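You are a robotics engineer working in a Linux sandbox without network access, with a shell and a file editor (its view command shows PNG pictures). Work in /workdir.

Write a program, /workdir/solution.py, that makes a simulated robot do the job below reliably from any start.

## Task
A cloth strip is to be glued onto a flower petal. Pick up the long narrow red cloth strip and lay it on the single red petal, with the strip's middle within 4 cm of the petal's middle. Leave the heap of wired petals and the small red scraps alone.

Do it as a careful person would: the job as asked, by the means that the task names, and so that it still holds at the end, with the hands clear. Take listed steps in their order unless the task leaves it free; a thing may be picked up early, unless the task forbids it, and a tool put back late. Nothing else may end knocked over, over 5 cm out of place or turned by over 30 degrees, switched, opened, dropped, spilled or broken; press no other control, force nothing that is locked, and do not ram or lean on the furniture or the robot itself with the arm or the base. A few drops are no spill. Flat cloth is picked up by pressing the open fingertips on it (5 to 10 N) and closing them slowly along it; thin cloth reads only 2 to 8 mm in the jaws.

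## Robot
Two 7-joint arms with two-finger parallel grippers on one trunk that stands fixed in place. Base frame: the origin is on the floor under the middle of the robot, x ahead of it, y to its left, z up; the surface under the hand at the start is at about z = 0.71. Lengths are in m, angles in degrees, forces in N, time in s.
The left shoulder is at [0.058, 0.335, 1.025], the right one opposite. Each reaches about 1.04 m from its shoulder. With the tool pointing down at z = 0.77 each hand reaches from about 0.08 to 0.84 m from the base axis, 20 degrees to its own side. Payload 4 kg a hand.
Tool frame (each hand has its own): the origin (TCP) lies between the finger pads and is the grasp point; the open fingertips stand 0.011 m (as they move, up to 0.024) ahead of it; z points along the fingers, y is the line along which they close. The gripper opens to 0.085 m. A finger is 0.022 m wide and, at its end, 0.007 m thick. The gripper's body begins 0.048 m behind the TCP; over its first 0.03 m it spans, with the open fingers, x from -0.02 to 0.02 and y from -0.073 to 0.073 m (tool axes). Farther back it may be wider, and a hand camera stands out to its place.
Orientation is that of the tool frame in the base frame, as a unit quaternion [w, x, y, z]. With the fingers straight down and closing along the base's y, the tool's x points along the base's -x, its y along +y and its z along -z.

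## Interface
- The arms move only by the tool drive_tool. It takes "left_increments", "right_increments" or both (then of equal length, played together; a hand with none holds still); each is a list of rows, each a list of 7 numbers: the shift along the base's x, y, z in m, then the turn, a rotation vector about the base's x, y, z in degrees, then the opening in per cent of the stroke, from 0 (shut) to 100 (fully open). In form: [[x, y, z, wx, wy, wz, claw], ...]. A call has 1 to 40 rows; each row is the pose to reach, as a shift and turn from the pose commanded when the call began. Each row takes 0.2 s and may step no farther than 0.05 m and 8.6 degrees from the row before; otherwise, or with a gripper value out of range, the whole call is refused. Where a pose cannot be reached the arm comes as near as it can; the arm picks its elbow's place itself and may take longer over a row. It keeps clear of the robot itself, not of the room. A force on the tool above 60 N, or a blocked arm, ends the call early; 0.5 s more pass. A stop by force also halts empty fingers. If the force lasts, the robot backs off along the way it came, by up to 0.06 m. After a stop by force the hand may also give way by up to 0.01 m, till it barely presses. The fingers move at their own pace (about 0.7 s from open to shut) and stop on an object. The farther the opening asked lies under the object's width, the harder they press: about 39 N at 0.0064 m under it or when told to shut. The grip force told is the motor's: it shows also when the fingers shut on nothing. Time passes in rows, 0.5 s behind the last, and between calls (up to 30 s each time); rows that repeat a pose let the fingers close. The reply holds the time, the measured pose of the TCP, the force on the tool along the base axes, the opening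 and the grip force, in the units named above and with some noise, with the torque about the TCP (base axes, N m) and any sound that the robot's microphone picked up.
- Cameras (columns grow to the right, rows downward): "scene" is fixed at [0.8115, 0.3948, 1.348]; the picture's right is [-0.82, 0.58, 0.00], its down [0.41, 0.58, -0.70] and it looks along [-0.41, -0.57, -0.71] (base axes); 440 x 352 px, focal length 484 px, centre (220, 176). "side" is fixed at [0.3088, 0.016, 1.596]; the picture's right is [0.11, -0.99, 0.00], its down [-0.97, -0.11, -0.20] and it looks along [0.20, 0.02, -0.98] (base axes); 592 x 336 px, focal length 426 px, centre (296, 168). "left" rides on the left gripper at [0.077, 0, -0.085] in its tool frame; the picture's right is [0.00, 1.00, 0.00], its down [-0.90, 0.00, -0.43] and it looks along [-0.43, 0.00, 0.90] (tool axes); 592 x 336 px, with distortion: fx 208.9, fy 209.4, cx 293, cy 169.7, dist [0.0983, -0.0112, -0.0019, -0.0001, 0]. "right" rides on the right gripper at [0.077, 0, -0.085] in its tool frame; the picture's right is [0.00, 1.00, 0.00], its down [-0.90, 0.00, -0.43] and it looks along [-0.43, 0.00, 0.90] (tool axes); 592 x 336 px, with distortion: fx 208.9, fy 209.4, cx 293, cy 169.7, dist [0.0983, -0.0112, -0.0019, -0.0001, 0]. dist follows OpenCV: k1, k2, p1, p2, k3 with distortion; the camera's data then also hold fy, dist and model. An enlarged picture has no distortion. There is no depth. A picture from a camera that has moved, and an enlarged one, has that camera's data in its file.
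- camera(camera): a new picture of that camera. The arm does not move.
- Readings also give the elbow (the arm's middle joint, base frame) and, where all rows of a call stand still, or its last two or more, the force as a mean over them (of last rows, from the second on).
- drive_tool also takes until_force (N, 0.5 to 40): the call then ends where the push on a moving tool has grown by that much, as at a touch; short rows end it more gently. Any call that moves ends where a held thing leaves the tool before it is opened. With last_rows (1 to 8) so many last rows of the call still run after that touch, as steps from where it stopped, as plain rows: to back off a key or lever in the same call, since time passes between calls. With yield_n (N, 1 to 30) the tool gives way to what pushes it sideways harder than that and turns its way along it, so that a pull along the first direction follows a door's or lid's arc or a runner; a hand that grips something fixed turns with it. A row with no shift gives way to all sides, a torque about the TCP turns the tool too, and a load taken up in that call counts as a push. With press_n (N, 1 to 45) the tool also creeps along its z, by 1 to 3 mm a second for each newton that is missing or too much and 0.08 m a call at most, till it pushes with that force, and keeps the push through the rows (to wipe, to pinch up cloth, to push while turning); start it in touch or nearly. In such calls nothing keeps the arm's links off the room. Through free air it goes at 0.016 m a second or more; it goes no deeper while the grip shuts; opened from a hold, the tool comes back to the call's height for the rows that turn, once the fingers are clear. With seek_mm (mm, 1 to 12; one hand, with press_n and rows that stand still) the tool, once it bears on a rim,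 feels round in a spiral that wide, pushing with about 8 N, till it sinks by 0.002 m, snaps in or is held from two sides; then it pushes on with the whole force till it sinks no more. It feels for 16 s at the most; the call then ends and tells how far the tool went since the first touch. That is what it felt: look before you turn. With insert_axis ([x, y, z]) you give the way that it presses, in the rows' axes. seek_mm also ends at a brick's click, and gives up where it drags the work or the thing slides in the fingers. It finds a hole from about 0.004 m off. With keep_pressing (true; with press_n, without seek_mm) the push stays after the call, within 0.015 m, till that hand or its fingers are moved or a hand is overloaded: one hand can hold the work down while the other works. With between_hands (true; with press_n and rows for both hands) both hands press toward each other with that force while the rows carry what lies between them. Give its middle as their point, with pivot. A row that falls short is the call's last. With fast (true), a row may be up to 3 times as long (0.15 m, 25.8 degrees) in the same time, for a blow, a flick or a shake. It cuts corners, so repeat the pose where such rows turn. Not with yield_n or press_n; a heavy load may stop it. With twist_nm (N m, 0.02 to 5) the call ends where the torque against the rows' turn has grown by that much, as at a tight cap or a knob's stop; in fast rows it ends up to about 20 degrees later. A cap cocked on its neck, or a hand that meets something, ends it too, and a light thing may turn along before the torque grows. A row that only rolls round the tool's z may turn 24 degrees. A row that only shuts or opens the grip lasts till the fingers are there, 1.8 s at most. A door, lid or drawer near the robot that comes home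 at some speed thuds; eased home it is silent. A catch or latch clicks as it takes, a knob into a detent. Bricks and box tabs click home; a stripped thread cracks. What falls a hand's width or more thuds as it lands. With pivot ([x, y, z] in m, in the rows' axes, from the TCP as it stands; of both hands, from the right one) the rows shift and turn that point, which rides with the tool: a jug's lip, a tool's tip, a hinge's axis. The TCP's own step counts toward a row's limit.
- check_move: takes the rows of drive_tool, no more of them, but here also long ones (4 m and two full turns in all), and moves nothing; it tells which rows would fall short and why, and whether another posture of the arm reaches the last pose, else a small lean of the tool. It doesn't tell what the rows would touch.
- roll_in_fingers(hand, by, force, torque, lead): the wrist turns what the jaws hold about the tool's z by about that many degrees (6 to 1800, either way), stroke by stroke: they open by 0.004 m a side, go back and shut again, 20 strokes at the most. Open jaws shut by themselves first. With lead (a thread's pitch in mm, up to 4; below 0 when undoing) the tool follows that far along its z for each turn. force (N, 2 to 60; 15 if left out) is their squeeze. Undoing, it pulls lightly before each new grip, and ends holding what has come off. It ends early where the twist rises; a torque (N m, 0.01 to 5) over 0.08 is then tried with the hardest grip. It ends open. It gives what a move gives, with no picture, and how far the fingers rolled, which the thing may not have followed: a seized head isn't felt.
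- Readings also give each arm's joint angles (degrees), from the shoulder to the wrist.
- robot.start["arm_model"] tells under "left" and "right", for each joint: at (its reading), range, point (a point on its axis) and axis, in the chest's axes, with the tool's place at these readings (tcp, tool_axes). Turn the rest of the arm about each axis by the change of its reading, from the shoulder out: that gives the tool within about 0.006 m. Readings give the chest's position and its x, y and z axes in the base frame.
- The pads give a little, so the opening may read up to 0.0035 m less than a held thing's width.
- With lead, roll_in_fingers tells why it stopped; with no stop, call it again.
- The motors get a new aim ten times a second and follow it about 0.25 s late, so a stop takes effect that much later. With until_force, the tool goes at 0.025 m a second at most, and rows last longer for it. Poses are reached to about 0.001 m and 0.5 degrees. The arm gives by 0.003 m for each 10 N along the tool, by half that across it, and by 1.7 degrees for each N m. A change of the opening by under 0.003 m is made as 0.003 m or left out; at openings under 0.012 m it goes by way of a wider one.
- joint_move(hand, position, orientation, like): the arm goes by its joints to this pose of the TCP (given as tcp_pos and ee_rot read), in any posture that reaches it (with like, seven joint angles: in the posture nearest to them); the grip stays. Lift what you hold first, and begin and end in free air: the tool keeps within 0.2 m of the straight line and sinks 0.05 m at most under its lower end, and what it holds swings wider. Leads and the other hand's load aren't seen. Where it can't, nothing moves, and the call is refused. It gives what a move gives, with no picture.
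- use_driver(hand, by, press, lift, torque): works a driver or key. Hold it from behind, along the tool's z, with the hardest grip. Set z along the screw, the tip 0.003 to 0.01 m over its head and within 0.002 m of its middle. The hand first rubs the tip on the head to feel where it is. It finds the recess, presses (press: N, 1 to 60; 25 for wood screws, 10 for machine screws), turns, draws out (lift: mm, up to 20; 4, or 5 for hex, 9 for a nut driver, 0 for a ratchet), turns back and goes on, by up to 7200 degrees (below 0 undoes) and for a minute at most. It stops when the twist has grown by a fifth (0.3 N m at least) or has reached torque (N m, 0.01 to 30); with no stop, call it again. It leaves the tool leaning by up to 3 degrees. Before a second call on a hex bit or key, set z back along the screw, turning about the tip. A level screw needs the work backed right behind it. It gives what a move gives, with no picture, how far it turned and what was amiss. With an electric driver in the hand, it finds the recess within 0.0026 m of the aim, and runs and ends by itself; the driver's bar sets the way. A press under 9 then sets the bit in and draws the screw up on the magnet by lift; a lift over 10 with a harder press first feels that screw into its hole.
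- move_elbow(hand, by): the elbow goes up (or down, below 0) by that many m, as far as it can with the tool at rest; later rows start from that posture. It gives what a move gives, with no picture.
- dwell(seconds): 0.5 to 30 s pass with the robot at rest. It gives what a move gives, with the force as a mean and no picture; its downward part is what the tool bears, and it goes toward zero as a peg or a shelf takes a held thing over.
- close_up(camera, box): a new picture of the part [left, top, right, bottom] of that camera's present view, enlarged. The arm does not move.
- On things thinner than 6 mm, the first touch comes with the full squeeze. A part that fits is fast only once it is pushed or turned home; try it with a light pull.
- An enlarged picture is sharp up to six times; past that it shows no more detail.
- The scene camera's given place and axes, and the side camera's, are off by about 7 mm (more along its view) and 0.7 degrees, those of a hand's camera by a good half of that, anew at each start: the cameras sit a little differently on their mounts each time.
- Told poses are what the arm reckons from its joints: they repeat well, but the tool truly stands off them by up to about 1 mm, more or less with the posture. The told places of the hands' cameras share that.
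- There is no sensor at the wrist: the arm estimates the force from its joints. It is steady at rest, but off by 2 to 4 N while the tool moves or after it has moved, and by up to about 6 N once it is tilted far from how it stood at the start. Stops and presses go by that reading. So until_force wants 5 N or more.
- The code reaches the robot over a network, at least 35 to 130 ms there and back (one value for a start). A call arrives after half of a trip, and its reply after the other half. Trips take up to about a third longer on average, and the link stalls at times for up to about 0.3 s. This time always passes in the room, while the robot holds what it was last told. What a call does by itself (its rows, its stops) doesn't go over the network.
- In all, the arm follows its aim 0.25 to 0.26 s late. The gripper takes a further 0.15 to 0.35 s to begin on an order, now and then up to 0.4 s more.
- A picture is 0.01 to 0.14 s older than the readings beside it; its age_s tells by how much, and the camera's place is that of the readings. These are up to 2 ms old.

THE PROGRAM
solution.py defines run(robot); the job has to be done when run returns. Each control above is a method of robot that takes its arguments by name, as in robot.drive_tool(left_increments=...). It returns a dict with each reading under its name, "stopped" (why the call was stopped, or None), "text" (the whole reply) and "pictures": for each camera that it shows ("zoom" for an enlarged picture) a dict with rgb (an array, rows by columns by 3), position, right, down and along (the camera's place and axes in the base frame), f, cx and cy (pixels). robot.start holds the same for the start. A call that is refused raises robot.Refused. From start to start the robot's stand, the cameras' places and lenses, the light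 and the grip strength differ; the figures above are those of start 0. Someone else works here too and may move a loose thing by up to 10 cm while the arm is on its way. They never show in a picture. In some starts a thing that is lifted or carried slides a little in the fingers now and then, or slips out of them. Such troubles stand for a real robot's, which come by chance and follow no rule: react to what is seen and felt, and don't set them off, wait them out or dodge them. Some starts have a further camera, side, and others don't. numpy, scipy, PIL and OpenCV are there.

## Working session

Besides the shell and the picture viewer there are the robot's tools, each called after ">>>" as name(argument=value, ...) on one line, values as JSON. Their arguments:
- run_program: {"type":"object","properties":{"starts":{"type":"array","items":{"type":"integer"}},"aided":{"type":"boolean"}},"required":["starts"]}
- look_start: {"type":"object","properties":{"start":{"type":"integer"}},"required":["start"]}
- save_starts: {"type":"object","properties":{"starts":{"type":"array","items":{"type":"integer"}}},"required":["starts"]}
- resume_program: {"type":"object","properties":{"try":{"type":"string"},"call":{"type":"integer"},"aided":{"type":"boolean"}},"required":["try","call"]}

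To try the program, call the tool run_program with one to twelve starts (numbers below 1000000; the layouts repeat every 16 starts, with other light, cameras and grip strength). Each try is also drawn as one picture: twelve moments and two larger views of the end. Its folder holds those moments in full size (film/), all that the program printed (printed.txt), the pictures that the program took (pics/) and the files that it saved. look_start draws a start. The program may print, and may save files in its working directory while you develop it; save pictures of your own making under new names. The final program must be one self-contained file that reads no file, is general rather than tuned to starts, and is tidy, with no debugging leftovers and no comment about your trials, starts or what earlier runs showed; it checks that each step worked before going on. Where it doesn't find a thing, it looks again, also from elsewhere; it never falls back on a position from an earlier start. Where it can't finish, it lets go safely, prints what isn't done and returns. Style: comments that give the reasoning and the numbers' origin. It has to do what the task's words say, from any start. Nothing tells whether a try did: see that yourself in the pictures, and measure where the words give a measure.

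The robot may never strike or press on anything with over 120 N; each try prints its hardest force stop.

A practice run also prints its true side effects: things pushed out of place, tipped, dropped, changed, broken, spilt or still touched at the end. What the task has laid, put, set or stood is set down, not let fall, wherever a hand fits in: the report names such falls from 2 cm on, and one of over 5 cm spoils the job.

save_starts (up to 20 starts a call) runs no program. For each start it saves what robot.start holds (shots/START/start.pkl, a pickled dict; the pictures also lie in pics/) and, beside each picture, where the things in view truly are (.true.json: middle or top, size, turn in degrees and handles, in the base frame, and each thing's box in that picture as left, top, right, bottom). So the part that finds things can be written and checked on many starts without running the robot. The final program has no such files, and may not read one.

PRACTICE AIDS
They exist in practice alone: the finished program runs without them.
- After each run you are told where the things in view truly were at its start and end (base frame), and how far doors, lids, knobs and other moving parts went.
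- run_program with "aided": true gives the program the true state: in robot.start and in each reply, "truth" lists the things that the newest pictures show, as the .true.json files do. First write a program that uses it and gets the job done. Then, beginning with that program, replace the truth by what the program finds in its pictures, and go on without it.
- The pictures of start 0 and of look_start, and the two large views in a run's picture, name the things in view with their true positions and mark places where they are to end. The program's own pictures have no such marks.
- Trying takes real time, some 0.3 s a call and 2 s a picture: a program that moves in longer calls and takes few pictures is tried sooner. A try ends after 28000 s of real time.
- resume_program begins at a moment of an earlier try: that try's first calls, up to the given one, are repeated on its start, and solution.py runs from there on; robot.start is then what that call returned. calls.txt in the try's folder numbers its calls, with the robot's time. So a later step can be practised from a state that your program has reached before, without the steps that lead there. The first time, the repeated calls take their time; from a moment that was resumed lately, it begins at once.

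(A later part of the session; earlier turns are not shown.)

View /workdir/dev/m_scene.png

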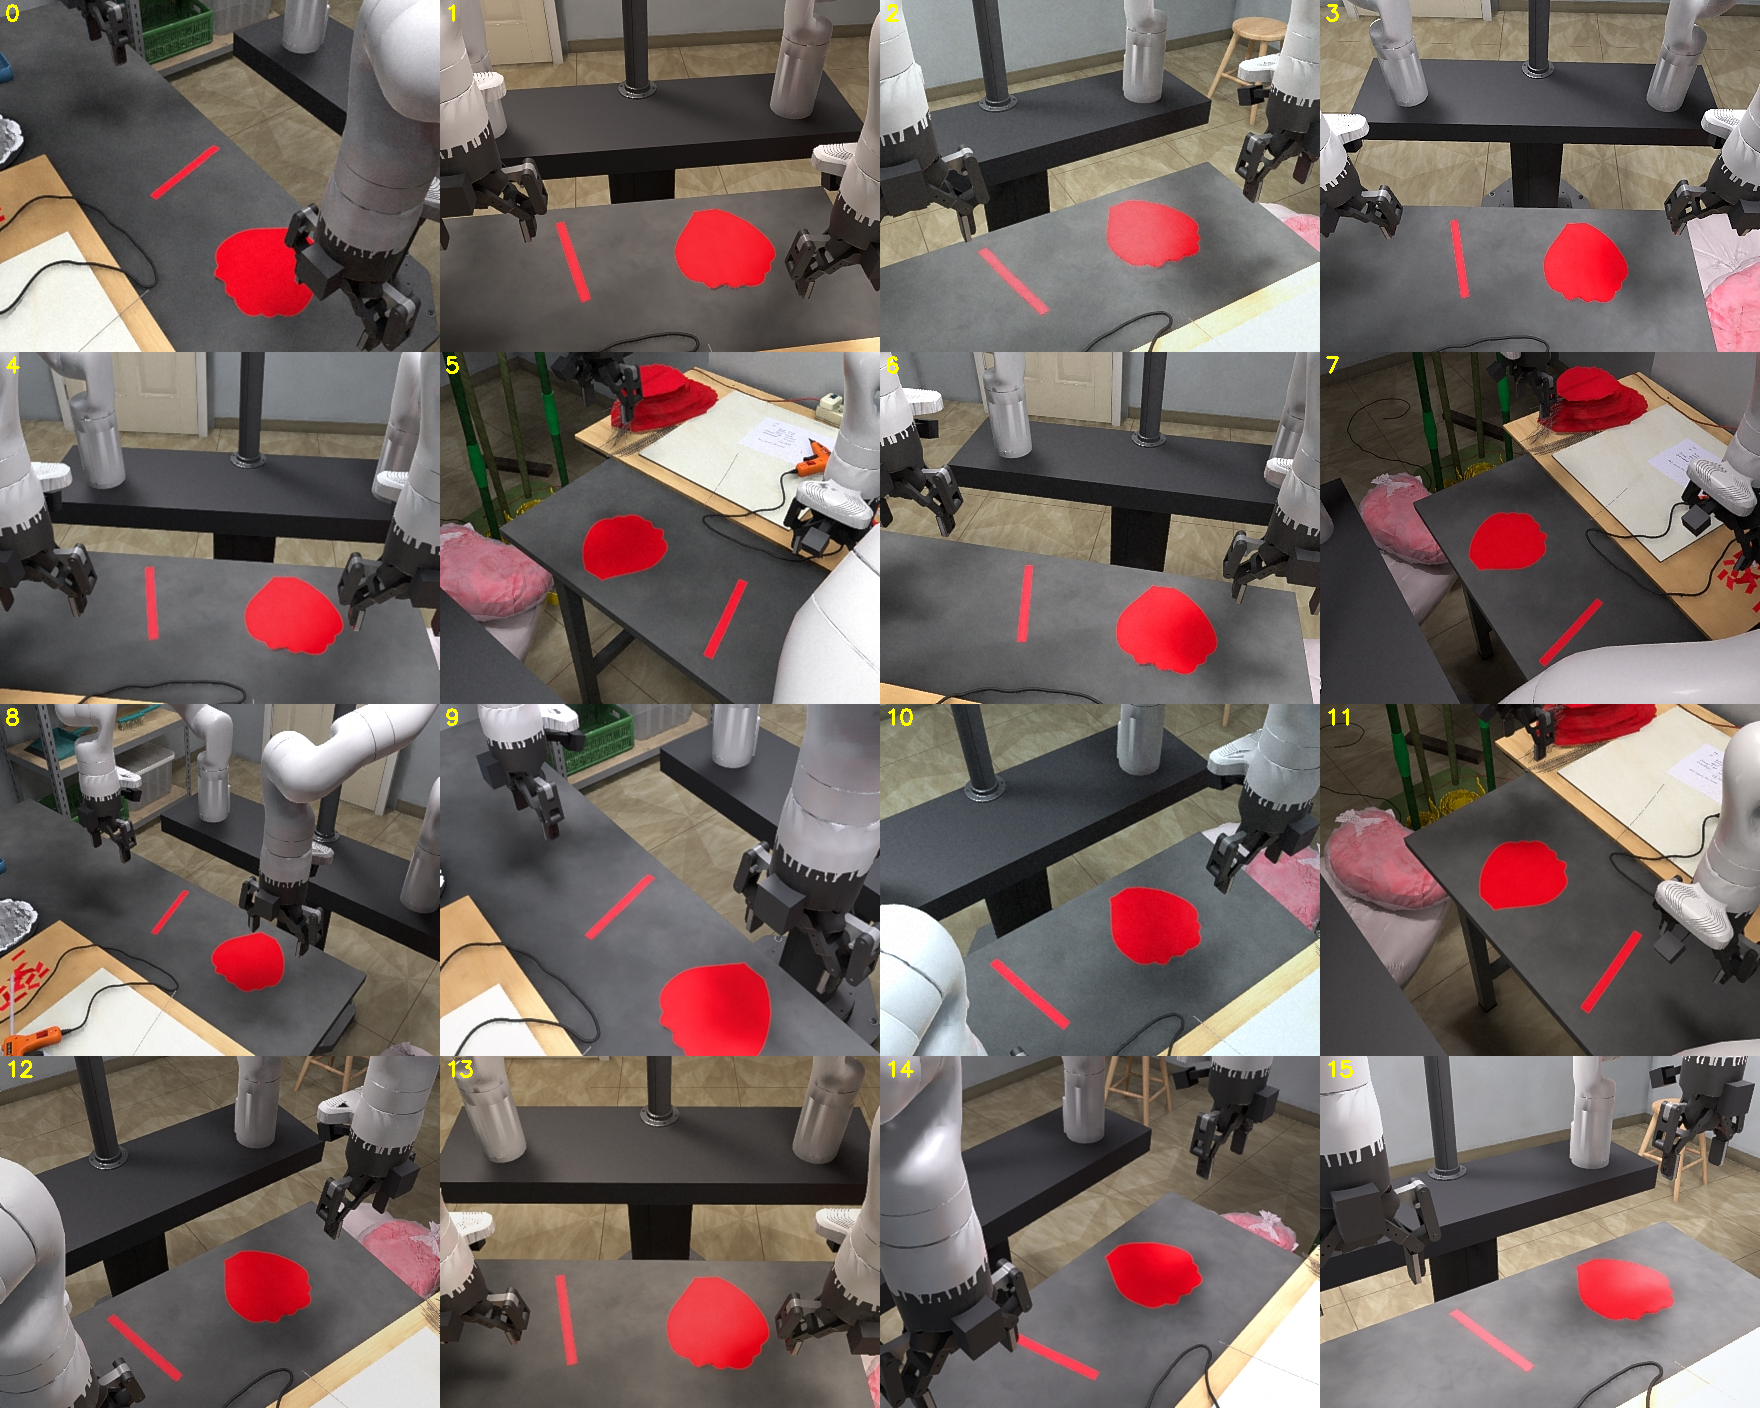

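View /workdir/dev/m_side.png

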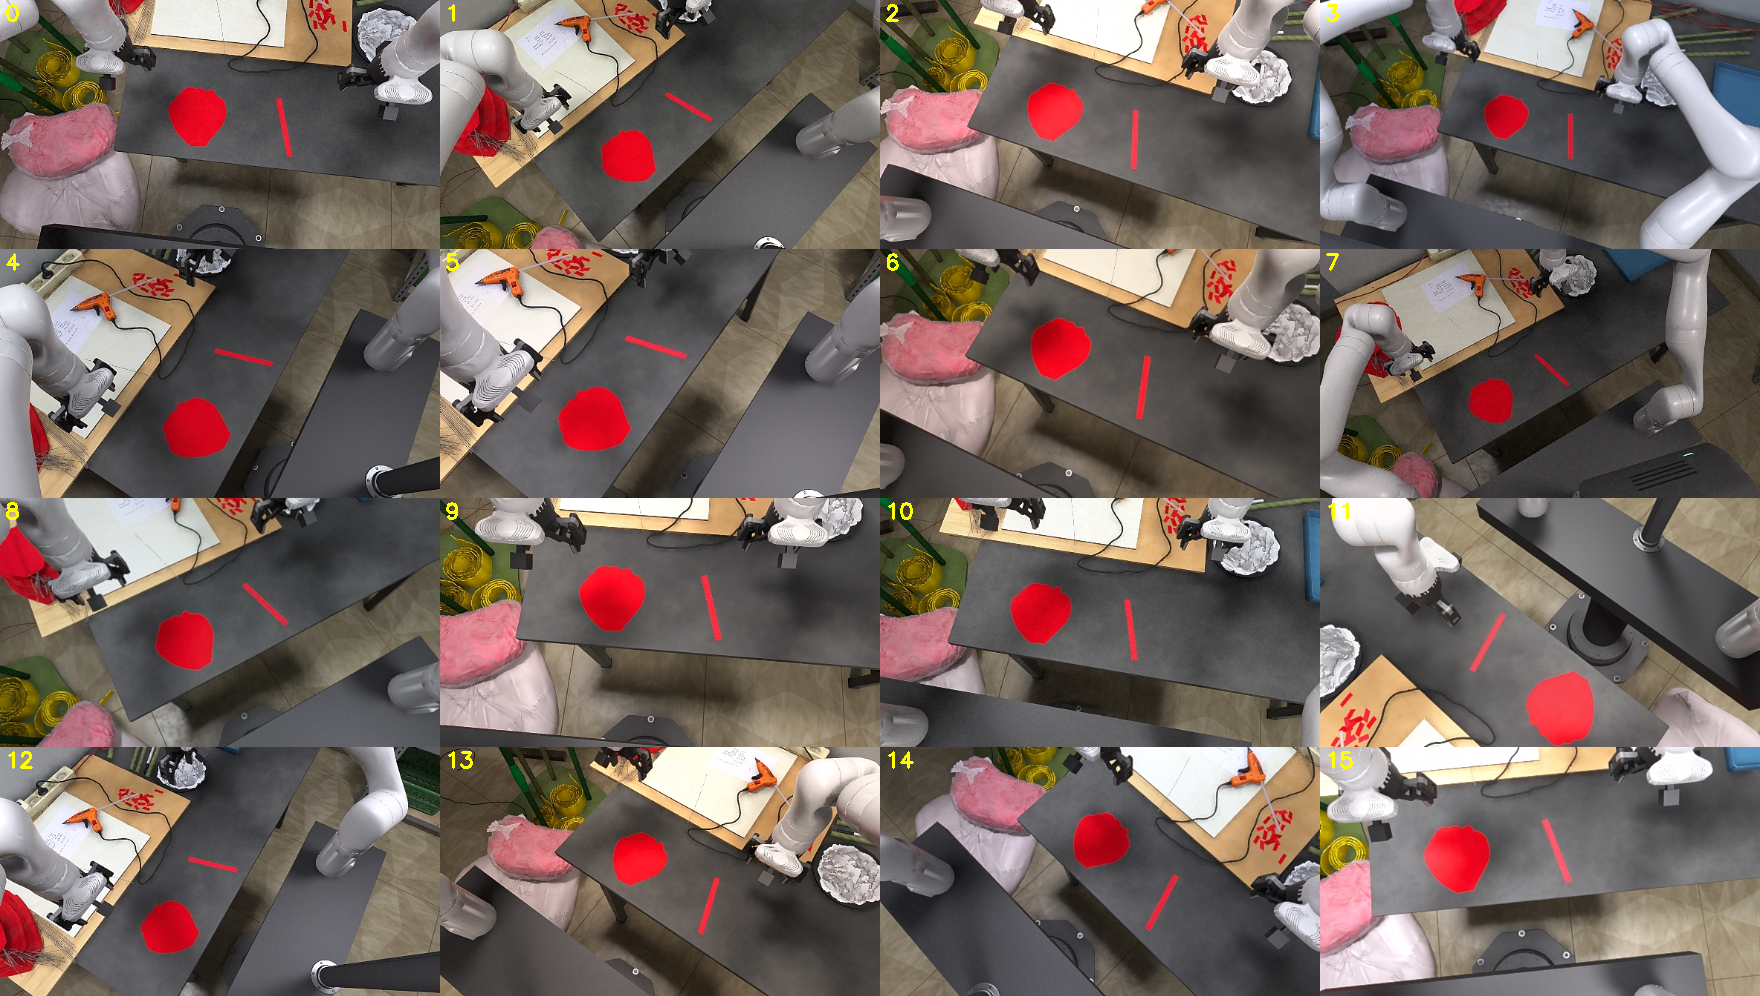

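View /workdir/dev/m_right.png

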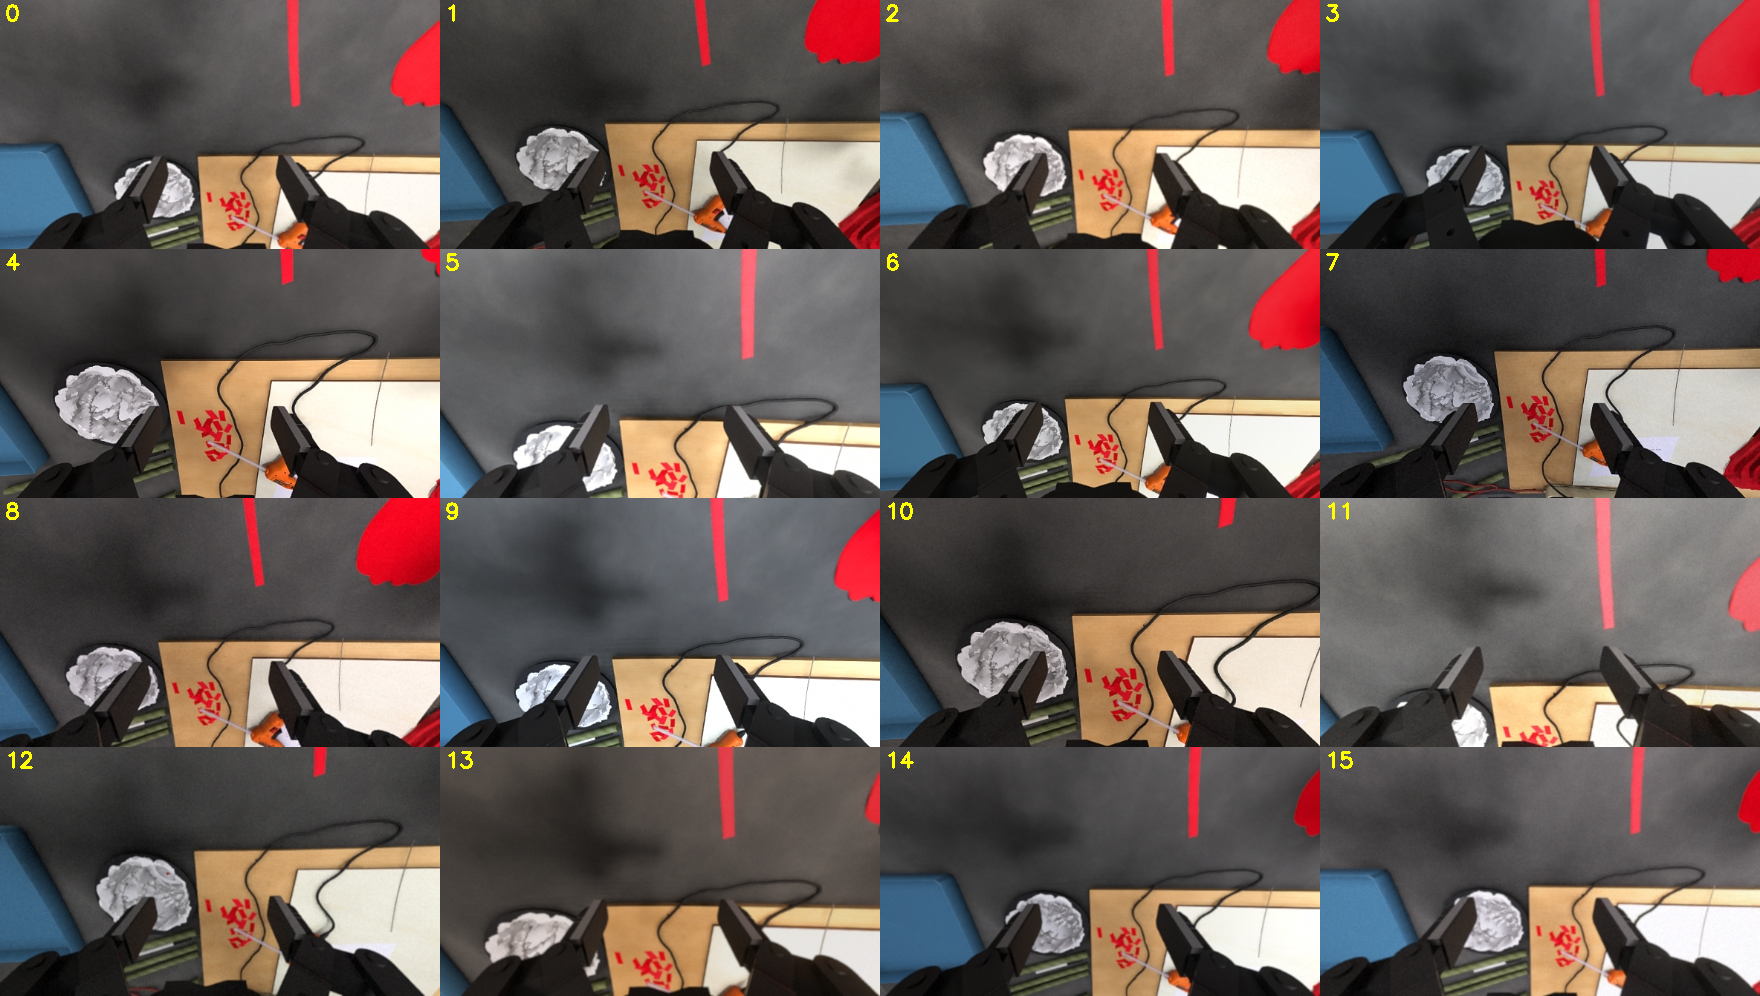

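View /workdir/dev/m_left.png

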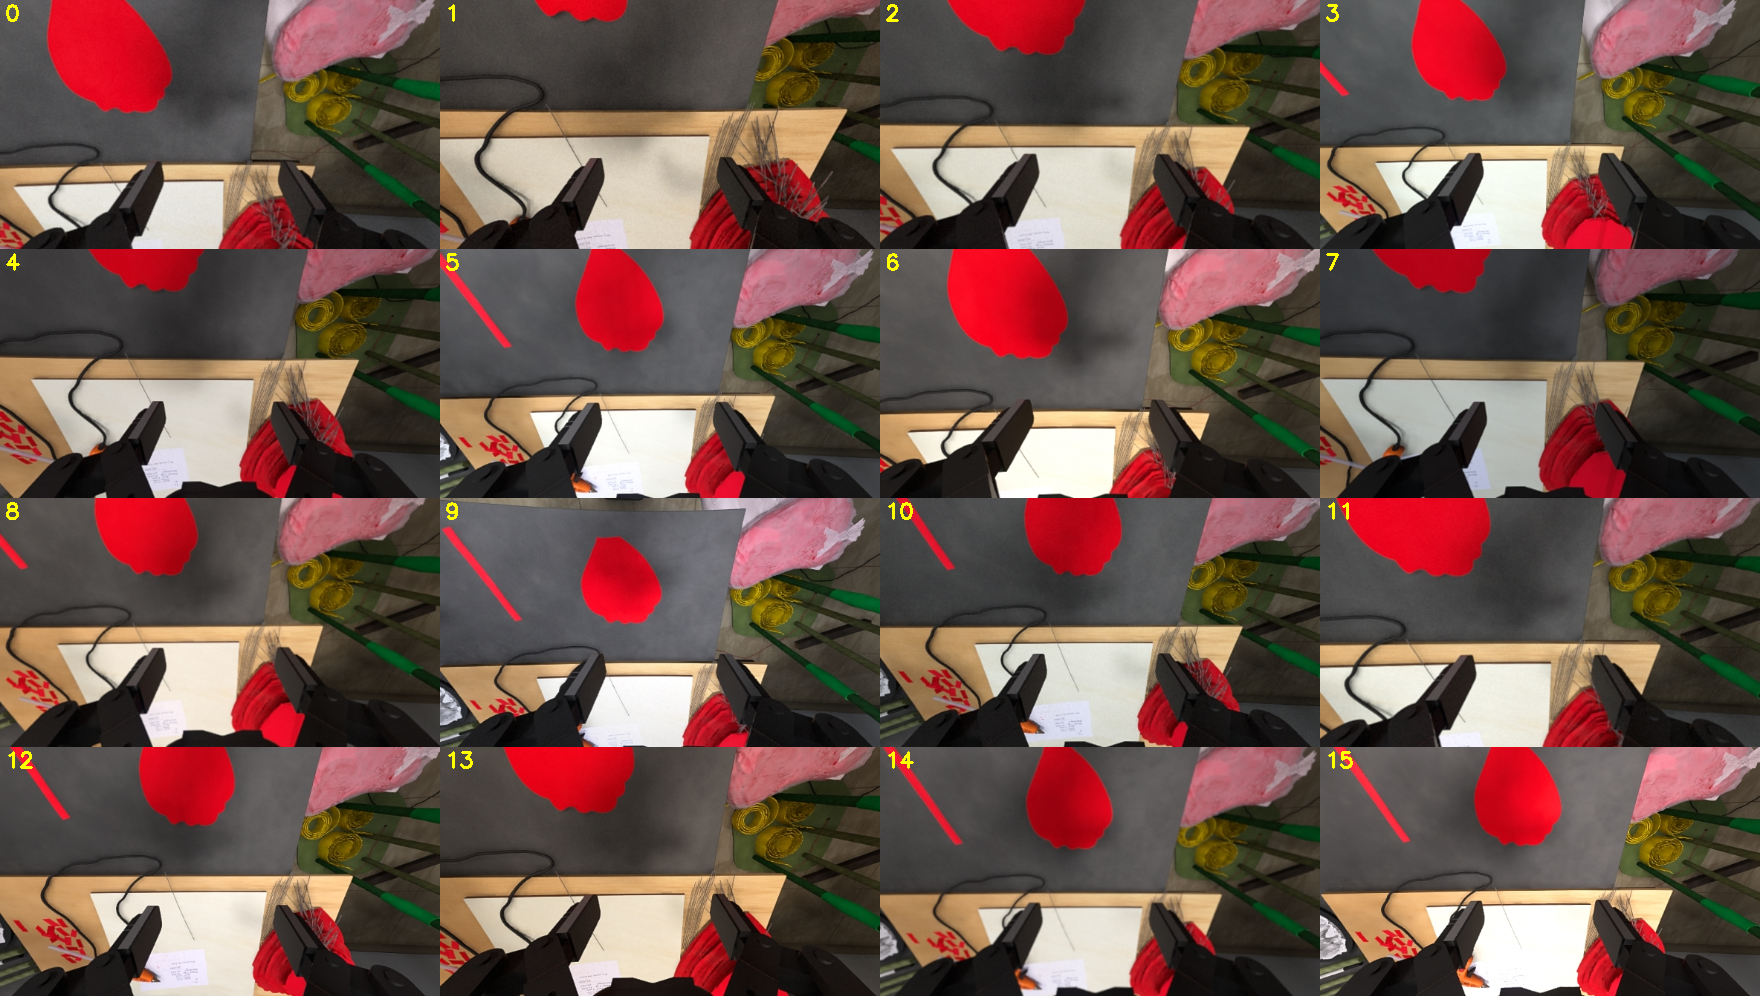

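>>> save_starts(starts=[16,17,18,19,20,21,22,23,24,25,26,27,28,29,30,31,32,33,34,35])

```text
shots/16: start.pkl, pics/000_scene.true.json, pics/000_right.true.json, pics/000_left.true.json, pics/000_side.true.json
shots/17: start.pkl, pics/000_scene.true.json, pics/000_right.true.json, pics/000_left.true.json, pics/000_side.true.json
shots/18: start.pkl, pics/000_scene.true.json, pics/000_right.true.json, pics/000_left.true.json, pics/000_side.true.json
shots/19: start.pkl, pics/000_scene.true.json, pics/000_right.true.json, pics/000_left.true.json, pics/000_side.true.json
shots/20: start.pkl, pics/000_scene.true.json, pics/000_right.true.json, pics/000_left.true.json, pics/000_side.true.json
shots/21: start.pkl, pics/000_scene.true.json, pics/000_right.true.json, pics/000_left.true.json, pics/000_side.true.json
shots/22: start.pkl, pics/000_scene.true.json, pics/000_right.true.json, pics/000_left.true.json, pics/000_side.true.json
shots/23: start.pkl, pics/000_scene.true.json, pics/000_right.true.json, pics/000_left.true.json, pics/000_side.true.json
shots/24: start.pkl, pics/000_scene.true.json, pics/000_right.true.json, pics/000_left.true.json, pics/000_side.true.json
shots/25: start.pkl, pics/000_scene.true.json, pics/000_right.true.json, pics/000_left.true.json, pics/000_side.true.json
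shots/26: start.pkl, pics/000_scene.true.json, pics/000_right.true.json, pics/000_left.true.json, pics/000_side.true.json
shots/27: start.pkl, pics/000_scene.true.json, pics/000_right.true.json, pics/000_left.true.json, pics/000_side.true.json
shots/28: start.pkl, pics/000_scene.true.json, pics/000_right.true.json, pics/000_left.true.json, pics/000_side.true.json
shots/29: start.pkl, pics/000_scene.true.json, pics/000_right.true.json, pics/000_left.true.json, pics/000_side.true.json
shots/30: start.pkl, pics/000_scene.true.json, pics/000_right.true.json, pics/000_left.true.json, pics/000_side.true.json
shots/31: start.pkl, pics/000_scene.true.json, pics/000_right.true.json, pics/000_left.true.json, pics/000_side.true.json
shots/32: start.pkl, pics/000_scene.true.json, pics/000_right.true.json, pics/000_left.true.json, pics/000_side.true.json
shots/33: start.pkl, pics/000_scene.true.json, pics/000_right.true.json, pics/000_left.true.json, pics/000_side.true.json
shots/34: start.pkl, pics/000_scene.true.json, pics/000_right.true.json, pics/000_left.true.json, pics/000_side.true.json
shots/35: start.pkl, pics/000_scene.true.json, pics/000_right.true.json, pics/000_left.true.json, pics/000_side.true.json
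```

```bash
cd /workdir; cat > dev/lib.py <<'E'
import numpy as np, cv2
from scipy.spatial.transform import Rotation as R
DOWN=R.from_quat([0,1,0,0])
def yawrot(deg): return R.from_euler('z',deg,degrees=True)*DOWN
def tip(w):
    lat=-0.005+w/2
    return 0.024-(0.05715-np.sqrt(0.05715**2-lat**2))
class B:
    def __init__(s,robot):
        s.r=robot; s.last=robot.start; s.claw={h:min(100,s.last[h+'_opening']/0.085*100) for h in('left','right')}; s.n=0
    def pos(s,h): return np.array(s.last[h+'_tcp_pos'])
    def rot(s,h):
        w,x,y,z=s.last[h+'_ee_rot']; return R.from_quat([x,y,z,w])
    def drive(s,h,rows,tag='',**k):
        s.last=s.r.drive_tool(**{h+'_increments':[[float(v) for v in r] for r in rows]},**k)
        s.claw[h]=rows[-1][6]
        L=s.last
        print(tag,'t',L['time'],L[h+'_tcp_pos'],'F',L[h+'_force'],'op',L[h+'_opening'],'g',L[h+'_grip_force'],L['stopped'],list(L.get('pictures',{})),flush=True)
        return L
    def move(s,h,p,rot=None,claw=None,step=0.04,tag='',**k):
        d=np.array(p)-s.pos(h); w=np.zeros(3) if rot is None else (rot*s.rot(h).inv()).as_rotvec(degrees=True)
        n=int(max(1,np.ceil(np.linalg.norm(d)/step),np.ceil(np.linalg.norm(w)/8)))
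        c=s.claw[h] if claw is None else claw
        return s.drive(h,[[*(d*i/n),*(w*i/n),c] for i in range(1,n+1)],tag,**k)
    def truth(s,name,L=None):
        T=(L or s.last)['truth']
        if isinstance(T,dict): T=T['things']
        return [t for t in T if t['name']==name]
    def zoom(s,cam,p,half):
        c=s.r.start['pictures'][cam] if cam in('scene','side') and cam in s.r.start.get('pictures',{}) else s.r.camera(camera=cam)['pictures'][cam]
        v=np.array(p)-c['position']; z=v@c['along']; u=c['cx']+c['f']*(v@c['right'])/z; w=c['cy']+c['f']*(v@c['down'])/z
        hp=half*c['f']/z; H,W=c['rgb'].shape[:2]
        box=[int(max(0,u-hp)),int(max(0,w-hp)),int(min(W,u+hp)),int(min(H,w+hp))]
        return s.r.close_up(camera=cam,box=box)
E
cat > dev/e1.py <<'E'
def run(robot):
    b=B(robot); h='right'
    st=b.truth('cloth strip')[0]; pe=b.truth('plain petal')[0]
    c=np.array(st['centre']); oc=np.array(st['own_corners']); d=oc[0]-oc[1]; d[2]=0; d/=np.linalg.norm(d)
    if d[0]<0: d=-d
    yaw=np.degrees(np.arctan2(d[1],d[0]))-90
    g=c+d*0.06; T=0.71
    w=0.03
    def snap(tag):
        r=b.zoom('scene',b.pos(h)-[0,0,0.05],0.14)
        r2=robot.camera(camera='right')
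        print(tag,b.truth('cloth strip',r),b.truth('plain petal',r))
    b.move(h,[g[0],g[1],T+0.10],yawrot(yaw),claw=w/0.085*100,tag='over')
    snap('over')
    b.move(h,[g[0],g[1],T+tip(w)+0.008],yawrot(yaw),tag='near')
    b.move(h,[g[0],g[1],T+tip(w)-0.008],step=0.002,tag='touch',until_force=5)
    b.drive(h,[[0,0,0,0,0,0,b.claw[h]]]*5,'press',press_n=7)
    snap('press')
    c0=b.claw[h]
    b.drive(h,[[0,0,0,0,0,0,c0*max(0,1-i/8)] for i in range(1,13)],'close',press_n=7)
    print(b.last['text'])
    snap('closed')
    p=b.pos(h)
    b.move(h,p+[0,0,0.03],step=0.01,tag='lift'); snap('lift3')
    b.move(h,p+[0,0,0.08]-d*0.02,step=0.02,tag='lift'); snap('lift8')
    b.move(h,p+[0,0,0.17]-d*0.07,step=0.02,tag='lift'); snap('lift17')
    pc=np.array(pe['centre']); e=np.array([1,0,0.])
    q=pc-e*0.08; 
    b.move(h,[q[0],q[1],p[2]+0.17],yawrot(-90),step=0.02,tag='carry'); snap('carry')
    b.move(h,[q[0],q[1],p[2]+0.135],step=0.01,tag='dn'); snap('dn')
    b.move(h,[q[0]+0.07,q[1],p[2]+0.07],step=0.01,tag='dn'); snap('dn')
    b.move(h,[q[0]+0.14,q[1],p[2]+0.008],step=0.01,tag='dn'); snap('dn')
    b.drive(h,[[0,0,0,0,0,0,c0*min(1,i/5)] for i in range(1,8)],'open'); snap('open')
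    b.move(h,b.pos(h)+[0,0,0.12],step=0.02,tag='up'); snap('up')
    b.move(h,b.pos(h)+[0,-0.2,0.05],step=0.04,tag='away')
    b.zoom('scene',pc,0.14)
E
cat dev/lib.py dev/e1.py > solution.py
```

```text
(no output)
```

>>> run_program(starts=[2], aided=true)

```text
start 2: the program ran to its end; ended at 35 s after 40 calls; force stops 0; side effects: none; picture: runs/003_start2/film.png
truly, at the start (base frame, m): cloth strip middle [0.45, -0.15, 0.711], its own corners [[0.531, -0.121, 0.711], [0.365, -0.165, 0.71], [0.369, -0.179, 0.71], [0.535, -0.135, 0.711]], 100% lying open; plain petal middle [0.461, 0.1, 0.712], its own corners [[0.394, 0.145, 0.71], [0.37, 0.068, 0.71], [0.512, 0.034, 0.71], [0.531, 0.149, 0.71]], 100% lying open; stem wire middle [0.753, 0.282, 0.721], turned -4.0 degrees; stem wire middle [0.75, 0.291, 0.721], turned -5.0 degrees; stem wire middle [0.74, 0.306, 0.721], turned -7.0 degrees; stem wire middle [0.753, 0.288, 0.721], turned -5.0 degrees; stem wire middle [0.739, 0.309, 0.721], turned -7.0 degrees; stem wire middle [0.761, 0.279, 0.721], turned -4.0 degrees; stem wire middle [0.75, 0.3, 0.721], turned -6.0 degrees; stem wire middle [0.742, 0.312, 0.721], turned -7.0 degrees; stem wire middle [0.75, 0.303, 0.721], turned -7.0 degrees; stem wire middle [0.761, 0.285, 0.721], turned -4.0 degrees; stem wire middle [0.756, 0.294, 0.721], turned -6.0 degrees; stem wire middle [0.756, 0.297, 0.721], turned -6.0 degrees; stem wire middle [0.737, 0.063, 0.728], turned -166.0 degrees; cloth offcut middle [0.772, -0.242, 0.721], its own corners [[0.761, -0.258, 0.72], [0.784, -0.242, 0.721], [0.783, -0.227, 0.72], [0.76, -0.243, 0.72]], 100% lying open
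truly, at the end (base frame, m): cloth strip middle [0.465, 0.1, 0.715], its own corners [[0.535, 0.107, 0.713], [0.382, 0.108, 0.711], [0.382, 0.093, 0.711], [0.535, 0.092, 0.713]], 100% lying open; plain petal middle [0.461, 0.1, 0.712], its own corners [[0.394, 0.145, 0.71], [0.37, 0.068, 0.71], [0.512, 0.034, 0.71], [0.531, 0.149, 0.71]], 100% lying open; stem wire middle [0.753, 0.282, 0.721], turned -4.0 degrees; stem wire middle [0.75, 0.291, 0.721], turned -5.0 degrees; stem wire middle [0.74, 0.306, 0.721], turned -7.0 degrees; stem wire middle [0.753, 0.288, 0.721], turned -5.0 degrees; stem wire middle [0.739, 0.309, 0.721], turned -7.0 degrees; stem wire middle [0.761, 0.279, 0.721], turned -4.0 degrees; stem wire middle [0.75, 0.3, 0.721], turned -6.0 degrees; stem wire middle [0.742, 0.312, 0.721], turned -7.0 degrees; stem wire middle [0.75, 0.303, 0.721], turned -7.0 degrees; stem wire middle [0.761, 0.285, 0.721], turned -4.0 degrees; stem wire middle [0.756, 0.294, 0.721], turned -6.0 degrees; stem wire middle [0.756, 0.297, 0.721], turned -6.0 degrees; stem wire middle [0.737, 0.063, 0.728], turned -166.0 degrees; glue gun cord middle [0.805, -0.127, 0.731]
], [0.333, 0.096, 0.71], [0.46, 0.093, 0.775]], 'lies_open': 0.9}] [{'name': 'plain petal', 'centre': [0.461, 0.1, 0.712], 'corners': [[0.538, 0.136, 0.711], [0.459, 0.184, 0.71], [0.37, 0.068, 0.71], [0.485, 0.021, 0.712]], 'top_z': 0.715, 'own_corners': [[0.394, 0.145, 0.71], [0.37, 0.068, 0.71], [0.512, 0.034, 0.71], [0.531, 0.149, 0.71]], 'lies_open': 1.0}]
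dn t 28.1 [0.521, 0.0996, 0.7426] F [-0.7, -1.7, -0.2] op 0.0053 g 30.3 None []
dn [{'name': 'cloth strip', 'centre': [0.467, 0.1, 0.714], 'corners': [[0.53, 0.092, 0.713], [0.53, 0.107, 0.713], [0.385, 0.108, 0.711], [0.385, 0.093, 0.711]], 'top_z': 0.726, 'own_corners': [[0.53, 0.107, 0.713], [0.385, 0.108, 0.711], [0.385, 0.093, 0.711], [0.53, 0.092, 0.713]], 'lies_open': 1.0}] [{'name': 'plain petal', 'centre': [0.461, 0.1, 0.712], 'corners': [[0.538, 0.136, 0.711], [0.458, 0.184, 0.71], [0.37, 0.068, 0.71], [0.485, 0.021, 0.712]], 'top_z': 0.715, 'own_corners': [[0.394, 0.145, 0.71], [0.37, 0.068, 0.71], [0.512, 0.034, 0.71], [0.531, 0.149, 0.71]], 'lies_open': 1.0}]
open t 30.3 [0.5212, 0.0996, 0.7427] F [-0.7, -1.7, -0.4] op 0.0304 g 0.1 None []
open [{'name': 'cloth strip', 'centre': [0.465, 0.1, 0.715], 'corners': [[0.535, 0.092, 0.713], [0.535, 0.107, 0.713], [0.382, 0.108, 0.711], [0.382, 0.093, 0.711]], 'top_z': 0.727, 'own_corners': [[0.535, 0.107, 0.713], [0.382, 0.108, 0.711], [0.382, 0.093, 0.711], [0.535, 0.092, 0.713]], 'lies_open': 1.0}] [{'name': 'plain petal', 'centre': [0.461, 0.1, 0.712], 'corners': [[0.538, 0.136, 0.711], [0.458, 0.184, 0.71], [0.37, 0.068, 0.71], [0.485, 0.021, 0.712]], 'top_z': 0.715, 'own_corners': [[0.394, 0.145, 0.71], [0.37, 0.068, 0.71], [0.512, 0.034, 0.71], [0.531, 0.149, 0.71]], 'lies_open': 1.0}]
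up t 32.3 [0.521, 0.0987, 0.8602] F [-1.8, -2.6, -6.9] op 0.0304 g 0.0 None []
up [{'name': 'cloth strip', 'centre': [0.465, 0.1, 0.715], 'corners': [[0.535, 0.092, 0.713], [0.535, 0.107, 0.713], [0.382, 0.108, 0.711], [0.382, 0.093, 0.711]], 'top_z': 0.727, 'own_corners': [[0.535, 0.107, 0.713], [0.382, 0.108, 0.711], [0.382, 0.093, 0.711], [0.535, 0.092, 0.713]], 'lies_open': 1.0}] [{'name': 'plain petal', 'centre': [0.461, 0.1, 0.712], 'corners': [[0.538, 0.136, 0.711], [0.458, 0.184, 0.71], [0.37, 0.068, 0.71], [0.485, 0.021, 0.712]], 'top_z': 0.715, 'own_corners': [[0.394, 0.145, 0.71], [0.37, 0.068, 0.71], [0.512, 0.034, 0.71], [0.531, 0.149, 0.71]], 'lies_open': 1.0}]
away t 34.4 [0.5213, -0.1006, 0.913] F [-0.3, -0.2, -0.7] op 0.0304 g 0.1 None []
```

```bash
cd /workdir/runs/003_start2; ls . pics film; grep -v "^[a-z0-9]* \[{" printed.txt | cut -c1-250; cat calls.txt | cut -c1-200; grep "^[a-z0-9]* \[{" printed.txt | sed -e "s/'corners.*'top_z': \(0.7[0-9]*\|0.8[0-9]*\), 'own_corners': \(.*\), 'lies_open': \(.*\)}\] \[{.*/ &/" | cut -c1-420
```

```text
.:
calls.txt
film
film.png
pics
printed.txt
solution.py

film:
00_0s.png
01_6s.png
02_6s.png
03_12s.png
04_17s.png
05_17s.png
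06_22s.png
07_22s.png
08_28s.png
09_34s.png
10_34s.png
11_35s.png

pics:
000_left.json
000_left.png
000_right.json
000_right.png
000_scene.json
000_scene.png
000_side.json
000_side.png
002_zoom.json
002_zoom.png
003_right.json
003_right.png
008_zoom.json
008_zoom.png
009_right.json
009_right.png
012_zoom.json
012_zoom.png
013_right.json
013_right.png
015_zoom.json
015_zoom.png
016_right.json
016_right.png
018_zoom.json
018_zoom.png
019_right.json
019_right.png
021_zoom.json
021_zoom.png
023_right.json
023_right.png
025_zoom.json
025_zoom.png
026_right.json
026_right.png
029_zoom.json
029_zoom.png
030_right.json
030_right.png
032_zoom.json
032_zoom.png
033_right.json
033_right.png
036_zoom.json
036_zoom.png
037_right.json
037_right.png
039_zoom.json
039_zoom.png
040_right.json
040_right.png
042_zoom.json
042_zoom.png
043_right.json
043_right.png
046_zoom.json
046_zoom.png
over t 2.6 [0.508, -0.135, 0.8098] F [0.4, 0.5, -1.4] op 0.0301 g 0.0 None []
near t 3.8 [0.5077, -0.1336, 0.7415] F [-1.2, 0.5, -1.2] op 0.0301 g 0.0 None []
touch t 5.5 [0.5087, -0.1343, 0.7346] F [-0.6, -0.2, -0.7] op 0.0304 g 0.1 stopped in row 6 (right hand): the force on the tool changed by as much as was asked; the commanded pose now lies on the row's line, as far along as the tool got []
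press t 7.1 [0.5091, -0.1341, 0.7343] F [-2.4, -1.4, 8.4] op 0.0304 g 1.4 None []
close t 12.3 [0.5094, -0.1336, 0.7349] F [-2.4, -0.6, 7.0] op 0.0053 g 30.4 None []
time: 12.3
left_tcp_pos: [0.6068, 0.1992, 0.8815]
left_ee_rot: [0.001, 0.001, 1.0, 0.0]
left_force: [0.7, 0.9, 0.4]
left_mean force: [0.48, 0.84, 0.44]
left_wrist_torque: [-0.06, 0.11, 0.06]
left_opening: 0.0851
left_grip_force: 0.1
left_joint angles: [-7.6, 49.5, -42.5, 74.1, 33.5, 68.7, 143.5]
left_elbow: [0.3731, 0.3791, 1.301]
right_tcp_pos: [0.5094, -0.1336, 0.7349]
right_ee_rot: [0.001, 0.61, 0.792, 0.003]
right_force: [-2.4, -0.6, 7.0]
right_mean force: [-2.17, -0.71, 7.11]
right_wrist_torque: [0.16, -0.16, -0.06]
right_opening: 0.0053
right_grip_force: 30.4
right_joint angles: [7.0, 52.0, -26.5, 97.1, 34.0, 38.8, 53.1]
right_elbow: [0.388, -0.2958, 1.286]
right joints allow a turn about the tool's z of: [310.0, -150.0]
chest position: [-0.0002, -0.0, 1.0249]
chest axes: [[1.0, 0.0, 0.0001], [0.0, 1.0, 0.0], [-0.0001, 0.0, 1.0]]
lift t 13.9 [0.5082, -0.1347, 0.7609] F [-1.3, -1.1, -0.5] op 0.0053 g 30.6 None []
lift t 15.3 [0.4897, -0.1384, 0.8148] F [0.1, -0.7, -1.2] op 0.0053 g 30.8 None []
lift t 17.3 [0.4423, -0.1514, 0.9051] F [-1.1, -0.3, -2.2] op 0.0053 g 30.3 None []
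carry t 20.7 [0.3808, 0.0995, 0.904] F [-1.6, -0.1, -1.2] op 0.0053 g 30.3 None []
dn t 22.5 [0.3813, 0.1001, 0.8701] F [-0.6, -1.4, -0.1] op 0.0053 g 30.4 None []
dn t 25.3 [0.4508, 0.1001, 0.8053] F [-0.7, -2.3, -1.7] op 0.0053 g 31.0 None []
dn t 28.1 [0.521, 0.0996, 0.7426] F [-0.7, -1.7, -0.2] op 0.0053 g 30.3 None []
open t 30.3 [0.5212, 0.0996, 0.7427] F [-0.7, -1.7, -0.4] op 0.0304 g 0.1 None []
up t 32.3 [0.521, 0.0987, 0.8602] F [-1.8, -2.6, -6.9] op 0.0304 g 0.0 None []
away t 34.4 [0.5213, -0.1006, 0.913] F [-0.3, -0.2, -0.7] op 0.0304 g 0.1 None []
1 2.6 s drive_tool
2 2.7 s close_up
3 2.8 s camera
4 3.8 s drive_tool
5 5.5 s drive_tool
6 7.1 s drive_tool
7 7.2 s close_up
8 7.3 s camera
9 12.3 s drive_tool
10 12.4 s close_up
11 12.5 s camera
12 13.9 s drive_tool
13 14.0 s close_up
14 14.1 s camera
15 15.3 s drive_tool
16 15.4 s close_up
17 15.5 s camera
18 17.3 s drive_tool
19 17.4 s close_up
20 17.5 s camera
21 20.7 s drive_tool
22 20.8 s close_up
23 20.9 s camera
24 22.5 s drive_tool
25 22.6 s close_up
26 22.7 s camera
27 25.3 s drive_tool
28 25.4 s close_up
29 25.5 s camera
30 28.1 s drive_tool
31 28.2 s close_up
32 28.3 s camera
33 30.3 s drive_tool
34 30.4 s close_up
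35 30.5 s camera
36 32.3 s drive_tool
37 32.4 s close_up
38 32.5 s camera
39 34.4 s drive_tool
40 34.5 s close_up
over [{'name': 'cloth strip', 'centre': [0.45, -0.15, 0.711],  'corners': [[0.535, -0.135, 0.711], [0.531, -0.121, 0.711], [0.365, -0.165, 0.71], [0.369, -0.179, 0.71]], 'top_z': 0.712, 'own_corners': [[0.531, -0.121, 0.711], [0.365, -0.165, 0.71], [0.369, -0.179, 0.71], [0.535, -0.135, 0.711]], 'lies_open': 1.0}] [{'name': 'plain petal', 'centre': [0.461, 0.1, 0.712], 'corners': [[0.538, 0.136, 0.711], [0.459, 0.184
press [{'name': 'cloth strip', 'centre': [0.45, -0.15, 0.711],  'corners': [[0.535, -0.135, 0.71], [0.531, -0.12, 0.71], [0.365, -0.165, 0.71], [0.369, -0.179, 0.71]], 'top_z': 0.712, 'own_corners': [[0.531, -0.12, 0.71], [0.365, -0.165, 0.71], [0.369, -0.179, 0.71], [0.535, -0.135, 0.71]], 'lies_open': 1.0}] [{'name': 'plain petal', 'centre': [0.461, 0.1, 0.712], 'corners': [[0.538, 0.136, 0.711], [0.459, 0.184, 0.7
closed [{'name': 'cloth strip', 'centre': [0.459, -0.148, 0.711],  'corners': [[0.522, -0.138, 0.71], [0.517, -0.123, 0.71], [0.378, -0.162, 0.71], [0.382, -0.176, 0.71]], 'top_z': 0.718, 'own_corners': [[0.517, -0.123, 0.71], [0.378, -0.162, 0.71], [0.382, -0.176, 0.71], [0.522, -0.138, 0.71]], 'lies_open': 1.0}] [{'name': 'plain petal', 'centre': [0.461, 0.1, 0.712], 'corners': [[0.538, 0.136, 0.711], [0.459, 0.184
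lift3 [{'name': 'cloth strip', 'centre': [0.458, -0.148, 0.722],  'corners': [[0.519, -0.139, 0.73], [0.515, -0.125, 0.731], [0.378, -0.16, 0.71], [0.381, -0.175, 0.71]], 'top_z': 0.744, 'own_corners': [[0.515, -0.125, 0.731], [0.378, -0.16, 0.71], [0.381, -0.175, 0.71], [0.519, -0.139, 0.73]], 'lies_open': 1.0}] [{'name': 'plain petal', 'centre': [0.461, 0.1, 0.712], 'corners': [[0.538, 0.136, 0.711], [0.459, 0.184,
lift8 [{'name': 'cloth strip', 'centre': [0.447, -0.149, 0.758],  'corners': [[0.501, -0.143, 0.784], [0.497, -0.129, 0.785], [0.38, -0.157, 0.71], [0.383, -0.172, 0.71]], 'top_z': 0.797, 'own_corners': [[0.497, -0.129, 0.785], [0.38, -0.157, 0.71], [0.383, -0.172, 0.71], [0.501, -0.143, 0.784]], 'lies_open': 0.86}] [{'name': 'plain petal', 'centre': [0.461, 0.1, 0.712], 'corners': [[0.538, 0.136, 0.711], [0.459, 0.1
lift17 [{'name': 'cloth strip', 'centre': [0.417, -0.158, 0.834],  'corners': [[0.453, -0.156, 0.875], [0.449, -0.142, 0.875], [0.386, -0.157, 0.758], [0.389, -0.172, 0.758]], 'top_z': 0.888, 'own_corners': [[0.449, -0.142, 0.875], [0.386, -0.157, 0.758], [0.389, -0.172, 0.758], [0.453, -0.156, 0.875]], 'lies_open': 0.5}] [{'name': 'plain petal', 'centre': [0.461, 0.1, 0.712], 'corners': [[0.538, 0.136, 0.711], [0.45
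carry [{'name': 'cloth strip', 'centre': [0.36, 0.097, 0.831],  'corners': [[0.391, 0.093, 0.874], [0.391, 0.108, 0.875], [0.342, 0.1, 0.761], [0.339, 0.085, 0.754]], 'top_z': 0.887, 'own_corners': [[0.391, 0.108, 0.875], [0.341, 0.099, 0.752], [0.339, 0.085, 0.754], [0.391, 0.093, 0.874]], 'lies_open': 0.38}] [{'name': 'plain petal', 'centre': [0.461, 0.1, 0.712], 'corners': [[0.538, 0.136, 0.711], [0.459, 0.184, 0.
dn [{'name': 'cloth strip', 'centre': [0.358, 0.101, 0.797],  'corners': [[0.391, 0.108, 0.84], [0.335, 0.109, 0.719], [0.334, 0.094, 0.719], [0.391, 0.093, 0.84]], 'top_z': 0.853, 'own_corners': [[0.391, 0.108, 0.84], [0.335, 0.109, 0.719], [0.334, 0.094, 0.719], [0.391, 0.093, 0.84]], 'lies_open': 0.41}] [{'name': 'plain petal', 'centre': [0.461, 0.1, 0.712], 'corners': [[0.538, 0.136, 0.711], [0.459, 0.184, 0.71],
dn [{'name': 'cloth strip', 'centre': [0.405, 0.101, 0.751],  'corners': [[0.46, 0.093, 0.775], [0.46, 0.108, 0.776], [0.334, 0.111, 0.71], [0.333, 0.096, 0.71]], 'top_z': 0.788, 'own_corners': [[0.46, 0.108, 0.776], [0.334, 0.111, 0.71], [0.333, 0.096, 0.71], [0.46, 0.093, 0.775]], 'lies_open': 0.9}] [{'name': 'plain petal', 'centre': [0.461, 0.1, 0.712], 'corners': [[0.538, 0.136, 0.711], [0.459, 0.184, 0.71], [0.3
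dn [{'name': 'cloth strip', 'centre': [0.467, 0.1, 0.714],  'corners': [[0.53, 0.092, 0.713], [0.53, 0.107, 0.713], [0.385, 0.108, 0.711], [0.385, 0.093, 0.711]], 'top_z': 0.726, 'own_corners': [[0.53, 0.107, 0.713], [0.385, 0.108, 0.711], [0.385, 0.093, 0.711], [0.53, 0.092, 0.713]], 'lies_open': 1.0}] [{'name': 'plain petal', 'centre': [0.461, 0.1, 0.712], 'corners': [[0.538, 0.136, 0.711], [0.458, 0.184, 0.71], [0
open [{'name': 'cloth strip', 'centre': [0.465, 0.1, 0.715],  'corners': [[0.535, 0.092, 0.713], [0.535, 0.107, 0.713], [0.382, 0.108, 0.711], [0.382, 0.093, 0.711]], 'top_z': 0.727, 'own_corners': [[0.535, 0.107, 0.713], [0.382, 0.108, 0.711], [0.382, 0.093, 0.711], [0.535, 0.092, 0.713]], 'lies_open': 1.0}] [{'name': 'plain petal', 'centre': [0.461, 0.1, 0.712], 'corners': [[0.538, 0.136, 0.711], [0.458, 0.184, 0.7
up [{'name': 'cloth strip', 'centre': [0.465, 0.1, 0.715],  'corners': [[0.535, 0.092, 0.713], [0.535, 0.107, 0.713], [0.382, 0.108, 0.711], [0.382, 0.093, 0.711]], 'top_z': 0.727, 'own_corners': [[0.535, 0.107, 0.713], [0.382, 0.108, 0.711], [0.382, 0.093, 0.711], [0.535, 0.092, 0.713]], 'lies_open': 1.0}] [{'name': 'plain petal', 'centre': [0.461, 0.1, 0.712], 'corners': [[0.538, 0.136, 0.711], [0.458, 0.184, 0.71]
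```

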